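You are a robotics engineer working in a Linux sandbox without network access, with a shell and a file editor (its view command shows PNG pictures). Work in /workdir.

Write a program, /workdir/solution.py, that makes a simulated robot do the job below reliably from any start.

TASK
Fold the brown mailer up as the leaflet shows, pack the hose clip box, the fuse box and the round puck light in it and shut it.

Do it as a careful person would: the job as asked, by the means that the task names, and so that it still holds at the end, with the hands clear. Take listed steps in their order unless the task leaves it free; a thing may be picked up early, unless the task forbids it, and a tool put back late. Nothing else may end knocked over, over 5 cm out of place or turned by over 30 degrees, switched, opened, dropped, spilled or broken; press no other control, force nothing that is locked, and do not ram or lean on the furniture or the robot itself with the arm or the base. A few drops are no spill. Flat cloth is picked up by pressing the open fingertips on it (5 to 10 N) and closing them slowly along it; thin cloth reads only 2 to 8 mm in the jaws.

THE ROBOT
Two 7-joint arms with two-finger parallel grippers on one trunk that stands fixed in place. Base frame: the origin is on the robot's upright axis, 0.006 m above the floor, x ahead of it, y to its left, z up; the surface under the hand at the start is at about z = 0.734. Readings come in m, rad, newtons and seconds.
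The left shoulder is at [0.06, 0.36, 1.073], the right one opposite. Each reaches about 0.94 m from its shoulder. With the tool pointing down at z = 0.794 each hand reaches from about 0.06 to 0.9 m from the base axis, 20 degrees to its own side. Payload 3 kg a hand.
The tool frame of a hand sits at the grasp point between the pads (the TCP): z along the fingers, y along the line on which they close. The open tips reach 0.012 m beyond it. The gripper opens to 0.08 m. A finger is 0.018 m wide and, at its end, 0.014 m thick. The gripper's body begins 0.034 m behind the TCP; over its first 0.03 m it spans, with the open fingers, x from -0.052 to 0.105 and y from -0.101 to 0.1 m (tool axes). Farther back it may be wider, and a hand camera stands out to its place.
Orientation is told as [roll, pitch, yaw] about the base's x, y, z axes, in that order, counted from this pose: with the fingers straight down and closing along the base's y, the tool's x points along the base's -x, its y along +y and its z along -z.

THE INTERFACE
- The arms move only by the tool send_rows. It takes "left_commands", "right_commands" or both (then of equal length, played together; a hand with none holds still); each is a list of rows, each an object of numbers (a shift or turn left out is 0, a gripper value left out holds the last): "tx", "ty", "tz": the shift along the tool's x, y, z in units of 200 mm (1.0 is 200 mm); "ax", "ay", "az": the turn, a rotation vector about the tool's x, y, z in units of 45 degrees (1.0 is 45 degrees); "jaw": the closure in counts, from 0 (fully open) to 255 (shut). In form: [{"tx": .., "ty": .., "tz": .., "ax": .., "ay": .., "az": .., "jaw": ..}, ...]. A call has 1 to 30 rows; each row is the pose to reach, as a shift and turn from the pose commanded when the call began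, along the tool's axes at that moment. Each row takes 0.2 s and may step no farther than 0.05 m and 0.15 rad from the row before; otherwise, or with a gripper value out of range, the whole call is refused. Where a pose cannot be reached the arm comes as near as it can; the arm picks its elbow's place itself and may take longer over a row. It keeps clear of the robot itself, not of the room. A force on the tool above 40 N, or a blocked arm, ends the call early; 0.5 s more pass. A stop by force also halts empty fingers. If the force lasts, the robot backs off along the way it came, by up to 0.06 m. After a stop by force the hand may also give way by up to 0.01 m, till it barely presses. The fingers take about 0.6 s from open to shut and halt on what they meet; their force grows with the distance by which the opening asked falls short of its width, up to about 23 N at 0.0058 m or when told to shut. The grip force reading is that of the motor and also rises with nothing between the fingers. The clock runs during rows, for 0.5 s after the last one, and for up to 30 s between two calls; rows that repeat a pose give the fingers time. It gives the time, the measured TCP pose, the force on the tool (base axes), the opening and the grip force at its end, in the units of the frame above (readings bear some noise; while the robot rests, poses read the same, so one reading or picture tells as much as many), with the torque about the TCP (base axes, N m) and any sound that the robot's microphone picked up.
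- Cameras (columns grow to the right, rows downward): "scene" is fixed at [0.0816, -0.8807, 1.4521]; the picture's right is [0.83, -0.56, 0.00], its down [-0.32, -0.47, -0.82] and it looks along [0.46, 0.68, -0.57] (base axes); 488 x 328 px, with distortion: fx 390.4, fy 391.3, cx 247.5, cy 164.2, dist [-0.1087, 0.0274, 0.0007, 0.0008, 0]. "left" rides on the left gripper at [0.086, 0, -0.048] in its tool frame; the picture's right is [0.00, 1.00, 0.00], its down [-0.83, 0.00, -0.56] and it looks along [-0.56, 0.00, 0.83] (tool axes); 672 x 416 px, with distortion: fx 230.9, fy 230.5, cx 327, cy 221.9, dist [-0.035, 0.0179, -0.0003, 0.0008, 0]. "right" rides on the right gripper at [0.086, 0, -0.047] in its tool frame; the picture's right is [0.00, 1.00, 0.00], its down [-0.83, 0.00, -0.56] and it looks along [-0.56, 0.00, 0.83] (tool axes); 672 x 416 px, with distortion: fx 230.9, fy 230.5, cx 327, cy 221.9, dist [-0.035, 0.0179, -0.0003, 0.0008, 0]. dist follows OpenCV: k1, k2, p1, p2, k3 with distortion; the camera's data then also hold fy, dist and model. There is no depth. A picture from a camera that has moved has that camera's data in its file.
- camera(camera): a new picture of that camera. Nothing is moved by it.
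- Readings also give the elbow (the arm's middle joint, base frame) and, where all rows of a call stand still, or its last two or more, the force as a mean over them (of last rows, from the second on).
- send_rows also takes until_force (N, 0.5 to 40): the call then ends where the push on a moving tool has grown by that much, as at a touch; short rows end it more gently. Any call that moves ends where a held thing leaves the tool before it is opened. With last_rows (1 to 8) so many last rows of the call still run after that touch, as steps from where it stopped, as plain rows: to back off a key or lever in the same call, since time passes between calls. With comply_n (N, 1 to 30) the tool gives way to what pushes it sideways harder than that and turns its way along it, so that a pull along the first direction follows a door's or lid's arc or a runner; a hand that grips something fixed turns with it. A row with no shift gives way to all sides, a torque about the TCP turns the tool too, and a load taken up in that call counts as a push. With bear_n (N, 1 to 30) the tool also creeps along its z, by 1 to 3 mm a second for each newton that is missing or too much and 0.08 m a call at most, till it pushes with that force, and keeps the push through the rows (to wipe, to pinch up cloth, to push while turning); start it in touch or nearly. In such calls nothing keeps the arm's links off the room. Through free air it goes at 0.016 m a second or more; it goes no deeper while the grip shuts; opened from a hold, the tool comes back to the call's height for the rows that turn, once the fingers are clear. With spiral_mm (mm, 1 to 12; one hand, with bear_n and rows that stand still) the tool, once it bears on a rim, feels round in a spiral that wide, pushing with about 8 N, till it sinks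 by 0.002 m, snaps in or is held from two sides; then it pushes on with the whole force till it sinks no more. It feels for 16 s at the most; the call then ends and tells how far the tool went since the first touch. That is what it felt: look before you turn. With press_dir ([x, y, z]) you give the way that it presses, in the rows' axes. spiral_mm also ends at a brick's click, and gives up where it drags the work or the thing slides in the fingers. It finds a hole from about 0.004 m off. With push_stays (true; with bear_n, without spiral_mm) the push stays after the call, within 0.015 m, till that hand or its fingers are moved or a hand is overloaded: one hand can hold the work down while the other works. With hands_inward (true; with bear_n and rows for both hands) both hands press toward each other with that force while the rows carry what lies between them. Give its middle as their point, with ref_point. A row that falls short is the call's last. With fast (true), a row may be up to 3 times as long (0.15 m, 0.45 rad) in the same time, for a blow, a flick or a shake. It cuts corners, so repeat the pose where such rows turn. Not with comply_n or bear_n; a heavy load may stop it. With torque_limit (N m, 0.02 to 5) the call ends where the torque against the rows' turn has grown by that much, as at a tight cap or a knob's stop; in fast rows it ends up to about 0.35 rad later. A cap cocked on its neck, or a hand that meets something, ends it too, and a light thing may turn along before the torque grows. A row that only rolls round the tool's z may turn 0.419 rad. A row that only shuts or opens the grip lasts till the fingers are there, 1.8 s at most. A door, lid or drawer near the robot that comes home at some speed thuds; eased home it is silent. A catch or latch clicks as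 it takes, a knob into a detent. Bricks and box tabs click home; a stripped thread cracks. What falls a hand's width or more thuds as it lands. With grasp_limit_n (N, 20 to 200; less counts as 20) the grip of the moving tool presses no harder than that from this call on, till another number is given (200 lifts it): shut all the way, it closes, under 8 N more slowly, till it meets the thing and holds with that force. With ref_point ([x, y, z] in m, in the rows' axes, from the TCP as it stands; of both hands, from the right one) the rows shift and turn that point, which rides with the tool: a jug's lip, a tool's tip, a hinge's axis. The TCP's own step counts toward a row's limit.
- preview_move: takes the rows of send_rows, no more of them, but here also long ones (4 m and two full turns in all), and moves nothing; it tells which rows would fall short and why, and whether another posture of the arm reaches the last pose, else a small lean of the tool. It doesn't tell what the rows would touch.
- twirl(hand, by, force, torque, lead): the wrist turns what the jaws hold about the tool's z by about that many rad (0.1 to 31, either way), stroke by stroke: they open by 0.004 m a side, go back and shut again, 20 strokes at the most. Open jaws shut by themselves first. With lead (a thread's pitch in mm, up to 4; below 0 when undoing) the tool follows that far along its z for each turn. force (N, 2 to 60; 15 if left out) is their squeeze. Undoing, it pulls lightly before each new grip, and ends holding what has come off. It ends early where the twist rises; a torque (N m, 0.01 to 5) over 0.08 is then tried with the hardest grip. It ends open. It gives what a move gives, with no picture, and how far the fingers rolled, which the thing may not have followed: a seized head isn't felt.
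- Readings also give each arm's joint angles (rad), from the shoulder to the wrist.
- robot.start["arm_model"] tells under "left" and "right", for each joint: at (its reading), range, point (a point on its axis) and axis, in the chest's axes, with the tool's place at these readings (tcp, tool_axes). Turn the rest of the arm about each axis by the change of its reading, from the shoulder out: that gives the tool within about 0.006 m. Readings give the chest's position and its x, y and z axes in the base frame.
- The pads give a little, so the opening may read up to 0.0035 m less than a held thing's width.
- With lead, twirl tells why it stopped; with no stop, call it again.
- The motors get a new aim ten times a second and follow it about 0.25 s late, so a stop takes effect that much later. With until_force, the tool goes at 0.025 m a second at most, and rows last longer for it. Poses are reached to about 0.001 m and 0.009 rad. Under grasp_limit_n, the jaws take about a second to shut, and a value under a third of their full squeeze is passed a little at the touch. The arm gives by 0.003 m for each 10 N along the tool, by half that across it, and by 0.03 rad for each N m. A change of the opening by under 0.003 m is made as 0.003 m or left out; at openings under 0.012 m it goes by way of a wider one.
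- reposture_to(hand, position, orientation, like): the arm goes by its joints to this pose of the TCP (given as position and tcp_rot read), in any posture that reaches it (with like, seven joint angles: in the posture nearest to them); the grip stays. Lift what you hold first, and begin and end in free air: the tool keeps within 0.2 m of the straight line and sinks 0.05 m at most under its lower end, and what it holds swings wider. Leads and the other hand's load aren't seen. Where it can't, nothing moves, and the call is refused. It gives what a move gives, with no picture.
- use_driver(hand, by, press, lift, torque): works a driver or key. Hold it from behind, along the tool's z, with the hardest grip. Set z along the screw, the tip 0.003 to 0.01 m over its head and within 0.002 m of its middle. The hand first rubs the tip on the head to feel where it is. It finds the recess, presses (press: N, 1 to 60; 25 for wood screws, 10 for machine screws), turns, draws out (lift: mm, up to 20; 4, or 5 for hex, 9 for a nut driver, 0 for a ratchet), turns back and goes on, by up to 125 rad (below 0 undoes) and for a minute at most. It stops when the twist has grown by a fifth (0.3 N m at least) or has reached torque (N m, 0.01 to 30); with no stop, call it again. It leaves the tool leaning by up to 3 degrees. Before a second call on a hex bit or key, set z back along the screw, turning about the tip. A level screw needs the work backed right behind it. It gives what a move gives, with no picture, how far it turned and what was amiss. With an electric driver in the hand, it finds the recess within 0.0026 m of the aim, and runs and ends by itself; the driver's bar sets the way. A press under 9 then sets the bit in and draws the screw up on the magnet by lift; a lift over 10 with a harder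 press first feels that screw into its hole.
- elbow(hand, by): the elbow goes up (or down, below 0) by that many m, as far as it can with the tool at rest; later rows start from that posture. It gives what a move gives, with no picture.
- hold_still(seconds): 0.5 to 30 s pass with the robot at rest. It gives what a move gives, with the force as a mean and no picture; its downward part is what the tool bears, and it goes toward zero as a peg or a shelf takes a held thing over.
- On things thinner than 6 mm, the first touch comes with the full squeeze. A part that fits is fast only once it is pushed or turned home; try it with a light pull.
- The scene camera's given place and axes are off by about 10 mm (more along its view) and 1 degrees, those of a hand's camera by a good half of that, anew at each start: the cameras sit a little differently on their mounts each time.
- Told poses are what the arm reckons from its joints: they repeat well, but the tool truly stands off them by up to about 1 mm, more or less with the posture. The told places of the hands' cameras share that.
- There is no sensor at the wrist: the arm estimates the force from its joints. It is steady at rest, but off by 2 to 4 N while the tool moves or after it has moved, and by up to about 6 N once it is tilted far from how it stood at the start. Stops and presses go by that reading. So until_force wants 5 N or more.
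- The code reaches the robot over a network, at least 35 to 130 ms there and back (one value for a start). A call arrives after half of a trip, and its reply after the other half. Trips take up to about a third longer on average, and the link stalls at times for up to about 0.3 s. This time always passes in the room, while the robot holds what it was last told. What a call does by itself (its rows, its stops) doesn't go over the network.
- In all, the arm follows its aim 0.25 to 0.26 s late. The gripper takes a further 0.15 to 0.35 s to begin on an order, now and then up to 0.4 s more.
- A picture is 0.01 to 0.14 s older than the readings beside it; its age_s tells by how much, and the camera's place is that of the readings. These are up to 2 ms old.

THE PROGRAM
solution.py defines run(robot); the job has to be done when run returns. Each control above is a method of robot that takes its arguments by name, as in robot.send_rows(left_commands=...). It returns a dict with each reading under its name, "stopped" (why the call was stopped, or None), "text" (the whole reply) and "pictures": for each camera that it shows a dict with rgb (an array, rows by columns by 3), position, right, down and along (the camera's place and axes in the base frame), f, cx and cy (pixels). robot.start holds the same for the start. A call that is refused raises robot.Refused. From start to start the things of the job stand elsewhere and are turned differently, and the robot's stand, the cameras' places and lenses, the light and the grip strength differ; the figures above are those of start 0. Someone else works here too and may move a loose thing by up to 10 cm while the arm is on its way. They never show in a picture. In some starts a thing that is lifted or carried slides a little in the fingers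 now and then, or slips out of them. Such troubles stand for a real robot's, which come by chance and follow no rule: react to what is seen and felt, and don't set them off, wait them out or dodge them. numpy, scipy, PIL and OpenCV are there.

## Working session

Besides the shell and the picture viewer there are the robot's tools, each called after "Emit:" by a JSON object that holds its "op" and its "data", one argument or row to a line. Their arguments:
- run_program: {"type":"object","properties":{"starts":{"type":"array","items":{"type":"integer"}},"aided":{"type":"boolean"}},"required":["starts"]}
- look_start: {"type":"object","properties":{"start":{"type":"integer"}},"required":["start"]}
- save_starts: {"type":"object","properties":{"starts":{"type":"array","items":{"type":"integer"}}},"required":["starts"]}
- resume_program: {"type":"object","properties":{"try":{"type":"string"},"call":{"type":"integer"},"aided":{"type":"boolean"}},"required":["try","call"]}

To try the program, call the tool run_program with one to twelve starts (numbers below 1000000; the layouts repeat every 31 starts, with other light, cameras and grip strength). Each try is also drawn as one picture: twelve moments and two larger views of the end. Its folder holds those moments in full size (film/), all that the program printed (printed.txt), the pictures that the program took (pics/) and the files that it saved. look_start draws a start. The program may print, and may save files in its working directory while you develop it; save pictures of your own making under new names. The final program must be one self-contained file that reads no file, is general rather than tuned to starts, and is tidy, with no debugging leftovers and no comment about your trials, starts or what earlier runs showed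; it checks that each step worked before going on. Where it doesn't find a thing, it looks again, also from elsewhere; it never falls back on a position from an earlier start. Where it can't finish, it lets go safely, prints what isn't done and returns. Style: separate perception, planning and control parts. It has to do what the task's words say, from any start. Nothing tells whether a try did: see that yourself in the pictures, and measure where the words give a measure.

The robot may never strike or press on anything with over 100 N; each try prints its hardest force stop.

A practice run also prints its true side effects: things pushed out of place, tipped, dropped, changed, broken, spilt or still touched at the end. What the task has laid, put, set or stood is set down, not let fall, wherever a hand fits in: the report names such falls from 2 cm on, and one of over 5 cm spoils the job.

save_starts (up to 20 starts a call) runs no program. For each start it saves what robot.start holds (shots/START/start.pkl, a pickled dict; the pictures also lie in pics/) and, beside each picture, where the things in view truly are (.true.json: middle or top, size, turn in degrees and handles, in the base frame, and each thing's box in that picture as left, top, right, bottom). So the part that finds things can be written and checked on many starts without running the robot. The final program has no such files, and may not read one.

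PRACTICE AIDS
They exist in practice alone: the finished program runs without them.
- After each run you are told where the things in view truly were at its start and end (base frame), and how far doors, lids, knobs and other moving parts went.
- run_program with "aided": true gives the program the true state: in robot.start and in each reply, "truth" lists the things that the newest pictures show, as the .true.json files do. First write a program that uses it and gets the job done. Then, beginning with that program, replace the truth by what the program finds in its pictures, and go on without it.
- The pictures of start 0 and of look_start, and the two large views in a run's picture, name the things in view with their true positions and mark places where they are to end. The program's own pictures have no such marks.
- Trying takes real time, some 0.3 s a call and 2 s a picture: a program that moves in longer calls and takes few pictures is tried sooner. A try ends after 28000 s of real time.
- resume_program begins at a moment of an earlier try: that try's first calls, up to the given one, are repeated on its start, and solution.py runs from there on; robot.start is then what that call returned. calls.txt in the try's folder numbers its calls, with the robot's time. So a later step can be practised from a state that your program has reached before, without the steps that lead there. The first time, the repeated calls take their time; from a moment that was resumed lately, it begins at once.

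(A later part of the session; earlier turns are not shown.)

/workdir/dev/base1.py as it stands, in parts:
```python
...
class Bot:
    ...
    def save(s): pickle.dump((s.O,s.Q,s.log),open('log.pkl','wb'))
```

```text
truly, at the start (base frame, m): brown mailer middle [0.458, -0.099, 0.743], turned -89.0 degrees; hose clip box middle [0.473, -0.416, 0.751], turned 23.0 degrees; brown mailer inside top [0.462, -0.099, 0.744], turned -89.0 degrees; fuse box middle [0.613, 0.375, 0.75], turned -124.0 degrees; round puck light middle [0.581, 0.165, 0.75], turned 99.0 degrees; brown mailer right outer wall middle [0.46, -0.236, 0.743], turned to 0.0 degrees (shut 90.0, open 0.0); brown mailer right wall top middle [0.46, -0.273, 0.743], turned to 0.0 degrees (shut 90.0, open 0.0); brown mailer right inner wall middle [0.461, -0.31, 0.743], turned to 0.0 degrees (shut 90.0, open 0.0); brown mailer right back ear middle [0.556, -0.226, 0.743], turned to 0.0 degrees (shut 90.0, open 0.0); brown mailer right front ear middle [0.363, -0.229, 0.743], turned to -0.0 degrees (shut 90.0, open 0.0); brown mailer left inner wall middle [0.454, 0.113, 0.743], turned to 0.0 degrees (shut 90.0, open 0.0); brown mailer left lid wing middle [0.651, 0.022, 0.743], turned to 0.0 degrees (shut 90.0, open 0.0); brown mailer left back ear middle [0.552, 0.032, 0.743], turned to 0.0 degrees (shut 90.0, open 0.0); brown mailer left wall top middle [0.455, 0.076, 0.743], turned to 0.0 degrees (shut 90.0, open 0.0); brown mailer back wall middle [0.556, -0.097, 0.743], turned to -0.0 degrees (shut 90.0, open 0.0); brown mailer front wall middle [0.36, -0.1, 0.743], turned to 0.0 degrees (shut 90.0, open 0.0)
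truly, at the end (base frame, m): brown mailer middle [0.511, 0.005, 0.743], turned 1.0 degrees; brown mailer left wall top middle [0.411, 0.003, 0.811], turned to 88.2 degrees (shut 90.0, open 0.0); brown mailer lid middle [0.511, 0.005, 0.808], turned to 91.0 degrees (shut 90.0, open 0.0); brown mailer back wall middle [0.511, 0.068, 0.777], turned to 91.1 degrees (shut 90.0, open 0.0); brown mailer front wall middle [0.512, -0.06, 0.776], turned to 89.3 degrees (shut 90.0, open 0.0); brown mailer tuck flap middle [0.512, -0.057, 0.775], turned to 88.6 degrees (shut 90.0, open 0.0); brown mailer left lid wing middle [0.42, 0.004, 0.783], turned to 92.2 degrees (shut 90.0, open 0.0); brown mailer left inner wall middle [0.415, 0.003, 0.777], turned to 91.2 degrees (shut 90.0, open 0.0); brown mailer right wall top middle [0.612, 0.006, 0.811], turned to 87.9 degrees (shut 90.0, open 0.0); brown mailer left outer wall middle [0.408, 0.003, 0.777], turned to 89.6 degrees (shut 90.0, open 0.0); brown mailer right inner wall middle [0.608, 0.006, 0.777], turned to 91.5 degrees (shut 90.0, open 0.0); brown mailer right outer wall middle [0.615, 0.006, 0.777], turned to 89.6 degrees (shut 90.0, open 0.0)
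truly, parts that move: brown mailer right outer wall turns from 90 (shut) to 0 (open) degrees: 0 at the start, 0 to 90.5 on the way, 89.6 at the end; brown mailer right wall top turns from 90 (shut) to 0 (open) degrees: 0 at the start, -0.1 to 91.7 on the way, 87.9 at the end; brown mailer right inner wall turns from 90 (shut) to 0 (open) degrees: 0 at the start, 0 to 139.2 on the way, 91.5 at the end; brown mailer right back ear turns from 90 (shut) to 0 (open) degrees: 0 at the start, -19.7 to 146 on the way, 89.6 at the end; brown mailer right front ear turns from 90 (shut) to 0 (open) degrees: -0 at the start, -22 to 153.3 on the way, 89.6 at the end; brown mailer left inner wall turns from 90 (shut) to 0 (open) degrees: 0 at the start, 0 to 135.2 on the way, 91.2 at the end; brown mailer left lid wing turns from 90 (shut) to 0 (open) degrees: 0 at the start, -0.1 to 158.7 on the way, 92.2 at the end; brown mailer left back ear turns from 90 (shut) to 0 (open) degrees: 0 at the start, -19.7 to 145.9 on the way, 89.6 at the end
While trying to pack the hose clip box: the hose clip box slipped from the fingers
While trying to pack the round puck light: the round puck light slipped from the fingers
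The mailer is folded, packed and shut.

start 393: the program ran to its end; ended at 1187 s after 555 calls; force stops 0; side effects: none; picture: runs/081_start393/film.png
truly, at the start (base frame, m): brown mailer middle [0.567, 0.174, 0.746], turned -51.0 degrees; hose clip box middle [0.557, -0.327, 0.754], turned 132.0 degrees; brown mailer inside top [0.57, 0.176, 0.748], turned -51.0 degrees; fuse box middle [0.446, 0.47, 0.754], turned -113.0 degrees; round puck light middle [0.593, 0.47, 0.754], turned -90.0 degrees; brown mailer right front ear middle [0.573, 0.013, 0.746], turned to -0.0 degrees (shut 90.0, open 0.0); brown mailer right wall top middle [0.677, 0.038, 0.746], turned to 0.0 degrees (shut 90.0, open 0.0); brown mailer right inner wall middle [0.7, 0.009, 0.746], turned to 0.0 degrees (shut 90.0, open 0.0); brown mailer right outer wall middle [0.653, 0.067, 0.746], turned to 0.0 degrees (shut 90.0, open 0.0); brown mailer right back ear middle [0.723, 0.135, 0.746], turned to 0.0 degrees (shut 90.0, open 0.0); brown mailer front wall middle [0.491, 0.112, 0.746], turned to 0.0 degrees (shut 90.0, open 0.0); brown mailer left inner wall middle [0.434, 0.338, 0.746], turned to 0.0 degrees (shut 90.0, open 0.0); brown mailer left wall top middle [0.457, 0.31, 0.746], turned to 0.0 degrees (shut 90.0, open 0.0); brown mailer back wall middle [0.643, 0.236, 0.746], turned to -0.0 degrees (shut 90.0, open 0.0); brown mailer left outer wall middle [0.48, 0.281, 0.746], turned to 0.0 degrees (shut 90.0, open 0.0); brown mailer right lid wing middle [0.793, 0.205, 0.746], turned to 0.0 degrees (shut 90.0, open 0.0)
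truly, at the end (base frame, m): brown mailer middle [0.512, 0.003, 0.746], turned 1.0 degrees; brown mailer left wall top middle [0.412, 0.002, 0.814], turned to 87.3 degrees (shut 90.0, open 0.0); brown mailer lid middle [0.512, 0.004, 0.812], turned to 91.3 degrees (shut 90.0, open 0.0); brown mailer front wall middle [0.513, -0.061, 0.78], turned to 89.3 degrees (shut 90.0, open 0.0); brown mailer back wall middle [0.511, 0.067, 0.78], turned to 90.9 degrees (shut 90.0, open 0.0); brown mailer tuck flap middle [0.513, -0.058, 0.779], turned to 88.4 degrees (shut 90.0, open 0.0); brown mailer left lid wing middle [0.422, 0.003, 0.786], turned to 93.6 degrees (shut 90.0, open 0.0); brown mailer left inner wall middle [0.416, 0.002, 0.781], turned to 92.1 degrees (shut 90.0, open 0.0); brown mailer left outer wall middle [0.408, 0.002, 0.78], turned to 89.6 degrees (shut 90.0, open 0.0); brown mailer right wall top middle [0.612, 0.005, 0.814], turned to 87.6 degrees (shut 90.0, open 0.0); brown mailer right inner wall middle [0.608, 0.005, 0.781], turned to 91.8 degrees (shut 90.0, open 0.0); brown mailer right outer wall middle [0.616, 0.005, 0.78], turned to 89.6 degrees (shut 90.0, open 0.0)
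truly, parts that move: brown mailer right front ear turns from 90 (shut) to 0 (open) degrees: -0 at the start, -22.6 to 152.3 on the way, 89.6 at the end; brown mailer right wall top turns from 90 (shut) to 0 (open) degrees: 0 at the start, -0.2 to 91.8 on the way, 87.6 at the end; brown mailer right inner wall turns from 90 (shut) to 0 (open) degrees: 0 at the start, 0 to 140.7 on the way, 91.8 at the end; brown mailer right outer wall turns from 90 (shut) to 0 (open) degrees: 0 at the start, 0 to 90.4 on the way, 89.6 at the end; brown mailer right back ear turns from 90 (shut) to 0 (open) degrees: 0 at the start, -21.9 to 146.8 on the way, 89.6 at the end; brown mailer front wall turns from 90 (shut) to 0 (open) degrees: 0 at the start, 0 to 144.7 on the way, 89.3 at the end; brown mailer left inner wall turns from 90 (shut) to 0 (open) degrees: 0 at the start, 0 to 133.5 on the way, 92.1 at the end; brown mailer left wall top turns from 90 (shut) to 0 (open) degrees: 0 at the start, 0 to 90.6 on the way, 87.3 at the end
While trying to pack the hose clip box: the hose clip box is not between the fingers
The mailer is folded, packed and shut.

start 394: the program ran to its end; ended at 1317 s after 599 calls; force stops 0; side effects: none; picture: runs/081_start394/film.png
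truly, at the start (base frame, m): brown mailer middle [0.585, 0.063, 0.748], turned 139.0 degrees; hose clip box middle [0.713, -0.418, 0.756], turned -49.0 degrees; brown mailer inside top [0.582, 0.06, 0.749], turned 139.0 degrees; fuse box middle [0.562, 0.368, 0.755], turned -154.0 degrees; round puck light middle [0.442, 0.311, 0.755], turned 94.0 degrees; brown mailer left lid wing middle [0.546, -0.161, 0.748], turned to 0.0 degrees (shut 90.0, open 0.0); brown mailer lid middle [0.457, -0.084, 0.748], turned to 0.0 degrees (shut 90.0, open 0.0); brown mailer left back ear middle [0.619, -0.094, 0.748], turned to 0.0 degrees (shut 90.0, open 0.0); brown mailer tuck flap middle [0.397, -0.154, 0.748], turned to -0.0 degrees (shut 90.0, open 0.0); brown mailer back wall middle [0.521, -0.011, 0.748], turned to -0.0 degrees (shut 90.0, open 0.0); brown mailer right front ear middle [0.551, 0.221, 0.748], turned to -0.0 degrees (shut 90.0, open 0.0); brown mailer left outer wall middle [0.689, -0.027, 0.748], turned to 0.0 degrees (shut 90.0, open 0.0); brown mailer right inner wall middle [0.425, 0.202, 0.748], turned to 0.0 degrees (shut 90.0, open 0.0); brown mailer right lid wing middle [0.368, -0.007, 0.748], turned to 0.0 degrees (shut 90.0, open 0.0); brown mailer left wall top middle [0.717, -0.051, 0.748], turned to 0.0 degrees (shut 90.0, open 0.0); brown mailer right wall top middle [0.453, 0.178, 0.748], turned to 0.0 degrees (shut 90.0, open 0.0)
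truly, at the end (base frame, m): brown mailer middle [0.512, -0.003, 0.748], turned 1.0 degrees; brown mailer left wall top middle [0.412, -0.004, 0.816], turned to 87.7 degrees (shut 90.0, open 0.0); brown mailer lid middle [0.512, -0.003, 0.814], turned to 91.1 degrees (shut 90.0, open 0.0); brown mailer back wall middle [0.511, 0.06, 0.782], turned to 91.0 degrees (shut 90.0, open 0.0); brown mailer front wall middle [0.513, -0.067, 0.782], turned to 89.3 degrees (shut 90.0, open 0.0); brown mailer tuck flap middle [0.513, -0.064, 0.781], turned to 88.6 degrees (shut 90.0, open 0.0); brown mailer left lid wing middle [0.422, -0.004, 0.788], turned to 93.8 degrees (shut 90.0, open 0.0); brown mailer left inner wall middle [0.416, -0.004, 0.783], turned to 91.7 degrees (shut 90.0, open 0.0); brown mailer right wall top middle [0.612, -0.002, 0.816], turned to 87.9 degrees (shut 90.0, open 0.0); brown mailer left outer wall middle [0.408, -0.004, 0.782], turned to 89.6 degrees (shut 90.0, open 0.0); brown mailer right lid wing middle [0.603, -0.001, 0.788], turned to 92.9 degrees (shut 90.0, open 0.0); brown mailer right inner wall middle [0.608, -0.002, 0.783], turned to 91.5 degrees (shut 90.0, open 0.0); brown mailer right outer wall middle [0.615, -0.002, 0.782], turned to 89.6 degrees (shut 90.0, open 0.0)
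truly, parts that move: brown mailer left lid wing turns from 90 (shut) to 0 (open) degrees: 0 at the start, 0 to 161.6 on the way, 93.8 at the end; brown mailer lid turns from 90 (shut) to 0 (open) degrees: 0 at the start, -4.7 to 91.1 on the way, 91.1 at the end; brown mailer left back ear turns from 90 (shut) to 0 (open) degrees: 0 at the start, -20 to 143.7 on the way, 89.6 at the end; brown mailer tuck flap turns from 90 (shut) to 0 (open) degrees: -0 at the start, -0 to 112.7 on the way, 88.6 at the end; brown mailer back wall turns from 90 (shut) to 0 (open) degrees: -0 at the start, -0 to 144.9 on the way, 91 at the end; brown mailer right front ear turns from 90 (shut) to 0 (open) degrees: -0 at the start, -21.5 to 151.9 on the way, 89.6 at the end; brown mailer left outer wall turns from 90 (shut) to 0 (open) degrees: 0 at the start, 0 to 90.4 on the way, 89.6 at the end; brown mailer right inner wall turns from 90 (shut) to 0 (open) degrees: 0 at the start, 0 to 140.7 on the way, 91.5 at the end
The mailer is folded, packed and shut.

start 395: the program ran to its end; ended at 1249 s after 574 calls; force stops 0; side effects: none; picture: runs/081_start395/film.png
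truly, at the start (base frame, m): brown mailer middle [0.54, 0.015, 0.735], turned -74.0 degrees; hose clip box middle [0.601, -0.359, 0.743], turned -69.0 degrees; brown mailer inside top [0.544, 0.016, 0.736], turned -74.0 degrees; fuse box middle [0.636, 0.254, 0.742], turned 31.0 degrees; round puck light middle [0.329, 0.38, 0.742], turned -126.0 degrees; brown mailer left back ear middle [0.596, 0.166, 0.735], turned to 0.0 degrees (shut 90.0, open 0.0); brown mailer left inner wall middle [0.48, 0.218, 0.735], turned to 0.0 degrees (shut 90.0, open 0.0); brown mailer left wall top middle [0.491, 0.183, 0.735], turned to 0.0 degrees (shut 90.0, open 0.0); brown mailer left outer wall middle [0.501, 0.147, 0.735], turned to 0.0 degrees (shut 90.0, open 0.0); brown mailer left lid wing middle [0.694, 0.182, 0.735], turned to 0.0 degrees (shut 90.0, open 0.0); brown mailer left front ear middle [0.411, 0.111, 0.735], turned to -0.0 degrees (shut 90.0, open 0.0); brown mailer back wall middle [0.634, 0.042, 0.735], turned to -0.0 degrees (shut 90.0, open 0.0); brown mailer right front ear middle [0.483, -0.136, 0.735], turned to -0.0 degrees (shut 90.0, open 0.0); brown mailer lid middle [0.726, 0.069, 0.735], turned to -0.0 degrees (shut 90.0, open 0.0); brown mailer right outer wall middle [0.578, -0.117, 0.735], turned to 0.0 degrees (shut 90.0, open 0.0); brown mailer right wall top middle [0.589, -0.153, 0.735], turned to 0.0 degrees (shut 90.0, open 0.0)
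truly, at the end (base frame, m): brown mailer middle [0.511, 0.006, 0.735], turned 1.0 degrees; brown mailer left wall top middle [0.411, 0.004, 0.803], turned to 87.9 degrees (shut 90.0, open 0.0); brown mailer lid middle [0.511, 0.006, 0.8], turned to 91.3 degrees (shut 90.0, open 0.0); brown mailer back wall middle [0.51, 0.069, 0.769], turned to 90.9 degrees (shut 90.0, open 0.0); brown mailer front wall middle [0.512, -0.059, 0.768], turned to 89.3 degrees (shut 90.0, open 0.0); brown mailer tuck flap middle [0.512, -0.056, 0.767], turned to 88.3 degrees (shut 90.0, open 0.0); brown mailer left lid wing middle [0.42, 0.005, 0.775], turned to 92.3 degrees (shut 90.0, open 0.0); brown mailer left inner wall middle [0.415, 0.004, 0.769], turned to 91.5 degrees (shut 90.0, open 0.0); brown mailer left outer wall middle [0.408, 0.004, 0.769], turned to 89.6 degrees (shut 90.0, open 0.0); brown mailer right wall top middle [0.611, 0.007, 0.803], turned to 87.9 degrees (shut 90.0, open 0.0); brown mailer right inner wall middle [0.608, 0.007, 0.769], turned to 91.5 degrees (shut 90.0, open 0.0); brown mailer right outer wall middle [0.615, 0.007, 0.769], turned to 89.6 degrees (shut 90.0, open 0.0)
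truly, parts that move: brown mailer left back ear turns from 90 (shut) to 0 (open) degrees: 0 at the start, -24.9 to 147.1 on the way, 89.6 at the end; brown mailer left inner wall turns from 90 (shut) to 0 (open) degrees: 0 at the start, 0 to 136 on the way, 91.5 at the end; brown mailer left wall top turns from 90 (shut) to 0 (open) degrees: 0 at the start, 0 to 91.4 on the way, 87.9 at the end; brown mailer left outer wall turns from 90 (shut) to 0 (open) degrees: 0 at the start, 0 to 90.5 on the way, 89.6 at the end; brown mailer left lid wing turns from 90 (shut) to 0 (open) degrees: 0 at the start, 0 to 159.3 on the way, 92.3 at the end; brown mailer left front ear turns from 90 (shut) to 0 (open) degrees: -0 at the start, -20.1 to 152.4 on the way, 89.6 at the end; brown mailer back wall turns from 90 (shut) to 0 (open) degrees: -0 at the start, -0 to 146.7 on the way, 90.9 at the end; brown mailer right front ear turns from 90 (shut) to 0 (open) degrees: -0 at the start, -20.1 to 150.4 on the way, 89.6 at the end
The mailer is folded, packed and shut.

start 396: the program ran to its end; ended at 1277 s after 617 calls; force stops 0; side effects: none; picture: runs/081_start396/film.png
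truly, at the start (base frame, m): brown mailer middle [0.453, 0.071, 0.743], turned -108.0 degrees; hose clip box middle [0.664, -0.354, 0.751], turned -147.0 degrees; brown mailer inside top [0.457, 0.07, 0.745], turned -108.0 degrees; fuse box middle [0.762, 0.181, 0.751], turned 107.0 degrees; round puck light middle [0.464, 0.406, 0.751], turned 75.0 degrees; brown mailer left inner wall middle [0.519, 0.272, 0.743], turned to 0.0 degrees (shut 90.0, open 0.0); brown mailer left wall top middle [0.507, 0.237, 0.743], turned to 0.0 degrees (shut 90.0, open 0.0); brown mailer left front ear middle [0.401, 0.223, 0.743], turned to -0.0 degrees (shut 90.0, open 0.0); brown mailer right lid wing middle [0.602, -0.102, 0.743], turned to 0.0 degrees (shut 90.0, open 0.0); brown mailer left outer wall middle [0.496, 0.202, 0.743], turned to 0.0 degrees (shut 90.0, open 0.0); brown mailer right back ear middle [0.504, -0.082, 0.743], turned to 0.0 degrees (shut 90.0, open 0.0); brown mailer left back ear middle [0.585, 0.163, 0.743], turned to 0.0 degrees (shut 90.0, open 0.0); brown mailer lid middle [0.638, 0.01, 0.743], turned to -0.0 degrees (shut 90.0, open 0.0); brown mailer tuck flap middle [0.726, -0.019, 0.743], turned to -0.0 degrees (shut 90.0, open 0.0); brown mailer back wall middle [0.546, 0.04, 0.743], turned to -0.0 degrees (shut 90.0, open 0.0); brown mailer right wall top middle [0.398, -0.095, 0.743], turned to 0.0 degrees (shut 90.0, open 0.0)
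truly, at the end (base frame, m): brown mailer middle [0.513, -0.004, 0.743], turned 2.0 degrees; brown mailer left wall top middle [0.413, -0.007, 0.811], turned to 87.8 degrees (shut 90.0, open 0.0); brown mailer lid middle [0.513, -0.003, 0.809], turned to 91.2 degrees (shut 90.0, open 0.0); brown mailer back wall middle [0.511, 0.06, 0.777], turned to 90.9 degrees (shut 90.0, open 0.0); brown mailer front wall middle [0.515, -0.068, 0.777], turned to 89.4 degrees (shut 90.0, open 0.0); brown mailer tuck flap middle [0.515, -0.065, 0.776], turned to 88.4 degrees (shut 90.0, open 0.0); brown mailer left lid wing middle [0.423, -0.006, 0.783], turned to 93.8 degrees (shut 90.0, open 0.0); brown mailer left inner wall middle [0.417, -0.006, 0.778], turned to 91.6 degrees (shut 90.0, open 0.0); brown mailer left outer wall middle [0.41, -0.007, 0.777], turned to 89.6 degrees (shut 90.0, open 0.0); brown mailer right wall top middle [0.613, -0.001, 0.811], turned to 87.5 degrees (shut 90.0, open 0.0); brown mailer right inner wall middle [0.61, -0.001, 0.778], turned to 91.9 degrees (shut 90.0, open 0.0); brown mailer right outer wall middle [0.617, 0.0, 0.777], turned to 89.6 degrees (shut 90.0, open 0.0)
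truly, parts that move: brown mailer left inner wall turns from 90 (shut) to 0 (open) degrees: 0 at the start, 0 to 126.7 on the way, 91.6 at the end; brown mailer left wall top turns from 90 (shut) to 0 (open) degrees: 0 at the start, 0 to 89.4 on the way, 87.8 at the end; brown mailer left front ear turns from 90 (shut) to 0 (open) degrees: -0 at the start, -23.2 to 151.3 on the way, 89.6 at the end; brown mailer right lid wing turns from 90 (shut) to 0 (open) degrees: 0 at the start, 0 to 160.9 on the way, 93.5 at the end; brown mailer left outer wall turns from 90 (shut) to 0 (open) degrees: 0 at the start, 0 to 90.4 on the way, 89.6 at the end; brown mailer right back ear turns from 90 (shut) to 0 (open) degrees: 0 at the start, -17.7 to 144.8 on the way, 89.6 at the end; brown mailer left back ear turns from 90 (shut) to 0 (open) degrees: 0 at the start, -17.7 to 144.2 on the way, 89.6 at the end; brown mailer lid turns from 90 (shut) to 0 (open) degrees: -0 at the start, -4 to 91.2 on the way, 91.2 at the end
While trying to pack the round puck light: the round puck light slipped from the fingers
While making room: the round puck light is not between the fingers
The mailer is folded, packed and shut.

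start 400: the program ran to its end; ended at 1264 s after 593 calls; force stops 0; side effects: none; picture: runs/081_start400/film.png
truly, at the start (base frame, m): brown mailer middle [0.526, -0.032, 0.735], turned -101.0 degrees; hose clip box middle [0.478, -0.439, 0.743], turned -144.0 degrees; brown mailer inside top [0.529, -0.033, 0.736], turned -101.0 degrees; fuse box middle [0.591, 0.331, 0.742], turned 15.0 degrees; round puck light middle [0.397, 0.3, 0.742], turned 126.0 degrees; brown mailer left inner wall middle [0.565, 0.176, 0.735], turned to 0.0 degrees (shut 90.0, open 0.0); brown mailer left wall top middle [0.558, 0.139, 0.735], turned to 0.0 degrees (shut 90.0, open 0.0); brown mailer left outer wall middle [0.551, 0.103, 0.735], turned to 0.0 degrees (shut 90.0, open 0.0); brown mailer left front ear middle [0.455, 0.112, 0.735], turned to -0.0 degrees (shut 90.0, open 0.0); brown mailer right back ear middle [0.596, -0.177, 0.735], turned to 0.0 degrees (shut 90.0, open 0.0); brown mailer right lid wing middle [0.695, -0.184, 0.735], turned to 0.0 degrees (shut 90.0, open 0.0); brown mailer left back ear middle [0.645, 0.076, 0.735], turned to 0.0 degrees (shut 90.0, open 0.0); brown mailer right outer wall middle [0.5, -0.167, 0.735], turned to 0.0 degrees (shut 90.0, open 0.0); brown mailer right wall top middle [0.493, -0.204, 0.735], turned to 0.0 degrees (shut 90.0, open 0.0); brown mailer right inner wall middle [0.486, -0.24, 0.735], turned to 0.0 degrees (shut 90.0, open 0.0); brown mailer back wall middle [0.622, -0.051, 0.735], turned to -0.0 degrees (shut 90.0, open 0.0)
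truly, at the end (base frame, m): brown mailer middle [0.51, 0.013, 0.735], turned 2.0 degrees; brown mailer left wall top middle [0.41, 0.009, 0.803], turned to 87.4 degrees (shut 90.0, open 0.0); brown mailer lid middle [0.51, 0.013, 0.801], turned to 91.4 degrees (shut 90.0, open 0.0); brown mailer back wall middle [0.508, 0.076, 0.769], turned to 90.7 degrees (shut 90.0, open 0.0); brown mailer front wall middle [0.512, -0.052, 0.769], turned to 89.3 degrees (shut 90.0, open 0.0); brown mailer left lid wing middle [0.419, 0.011, 0.775], turned to 91.7 degrees (shut 90.0, open 0.0); brown mailer left inner wall middle [0.414, 0.01, 0.77], turned to 92.0 degrees (shut 90.0, open 0.0); brown mailer left outer wall middle [0.406, 0.009, 0.769], turned to 89.6 degrees (shut 90.0, open 0.0); brown mailer right wall top middle [0.61, 0.016, 0.803], turned to 88.1 degrees (shut 90.0, open 0.0); brown mailer right inner wall middle [0.606, 0.016, 0.77], turned to 91.3 degrees (shut 90.0, open 0.0); brown mailer right outer wall middle [0.613, 0.016, 0.769], turned to 89.6 degrees (shut 90.0, open 0.0)
truly, parts that move: brown mailer left inner wall turns from 90 (shut) to 0 (open) degrees: 0 at the start, 0 to 134 on the way, 92 at the end; brown mailer left wall top turns from 90 (shut) to 0 (open) degrees: 0 at the start, 0 to 91.2 on the way, 87.4 at the end; brown mailer left outer wall turns from 90 (shut) to 0 (open) degrees: 0 at the start, 0 to 90.4 on the way, 89.6 at the end; brown mailer left front ear turns from 90 (shut) to 0 (open) degrees: -0 at the start, -19.3 to 151.3 on the way, 89.6 at the end; brown mailer right back ear turns from 90 (shut) to 0 (open) degrees: 0 at the start, -22.5 to 144.9 on the way, 89.6 at the end; brown mailer right lid wing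 turns from 90 (shut) to 0 (open) degrees: 0 at the start, -0.3 to 156.2 on the way, 90.6 at the end; brown mailer left back ear turns from 90 (shut) to 0 (open) degrees: 0 at the start, -22.5 to 147.6 on the way, 89.6 at the end; brown mailer right outer wall turns from 90 (shut) to 0 (open) degrees: 0 at the start, 0 to 90.4 on the way, 89.6 at the end
While trying to pack the round puck light: the round puck light is not between the fingers
The mailer is folded, packed and shut.
```

```bash
cd /workdir && cp solution.py final_081.py && cat > dev/sheet.py <<'E'
import sys,glob,json,numpy as np
from PIL import Image,ImageDraw
tiles=[]
def crop(f,c):
    d=json.load(open(f[:-4]+'.json')); p=np.array(c)-d['position']; x,y,z=(p@np.array(d[k]) for k in('right','down','along'))
    u,v=d['cx']+d['f']*x/z,d['cy']+d['f']*y/z
    return Image.open(f).convert('RGB').crop((int(u-85),int(v-85),int(u+85),int(v+85))).rotate(180).resize((255,255),Image.LANCZOS)
def score(im):
    a=np.array(im).astype(float)[60:200,50:205]+8; r,b=np.log(a[...,0]/a[...,1]),np.log(a[...,2]/a[...,1])
    return min(((r>.65)&(b>-.45)).sum(),((b>.27)&(r<-.3)).sum(),((abs(r)<.14)&(abs(b)<.2)&(a[...,1]>110)).sum())
for d in sorted(glob.glob('/workdir/runs/'+sys.argv[1])):
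    P=sorted(glob.glob(d+'/pics/*.png'),key=lambda f:int(f.split('/')[-1].split('_')[0]))
    a=max((crop(f,(.54,0,.76)) for f in P[-18:-6]),key=score); b=crop(P[-1],(.51,0,.79))
    t=Image.new('RGB',(515,258)); t.paste(a,(0,0)); t.paste(b,(255,0)); ImageDraw.Draw(t).text((4,4),d[-3:],fill='yellow'); tiles.append(t)
S=Image.new('RGB',(515*3,258*((len(tiles)+2)//3)))
for i,t in enumerate(tiles): S.paste(t,(515*(i%3),258*(i//3)))
S.save('/tmp/m.png')
E
python3 dev/sheet.py '081*'
```

```text
(no output)
```

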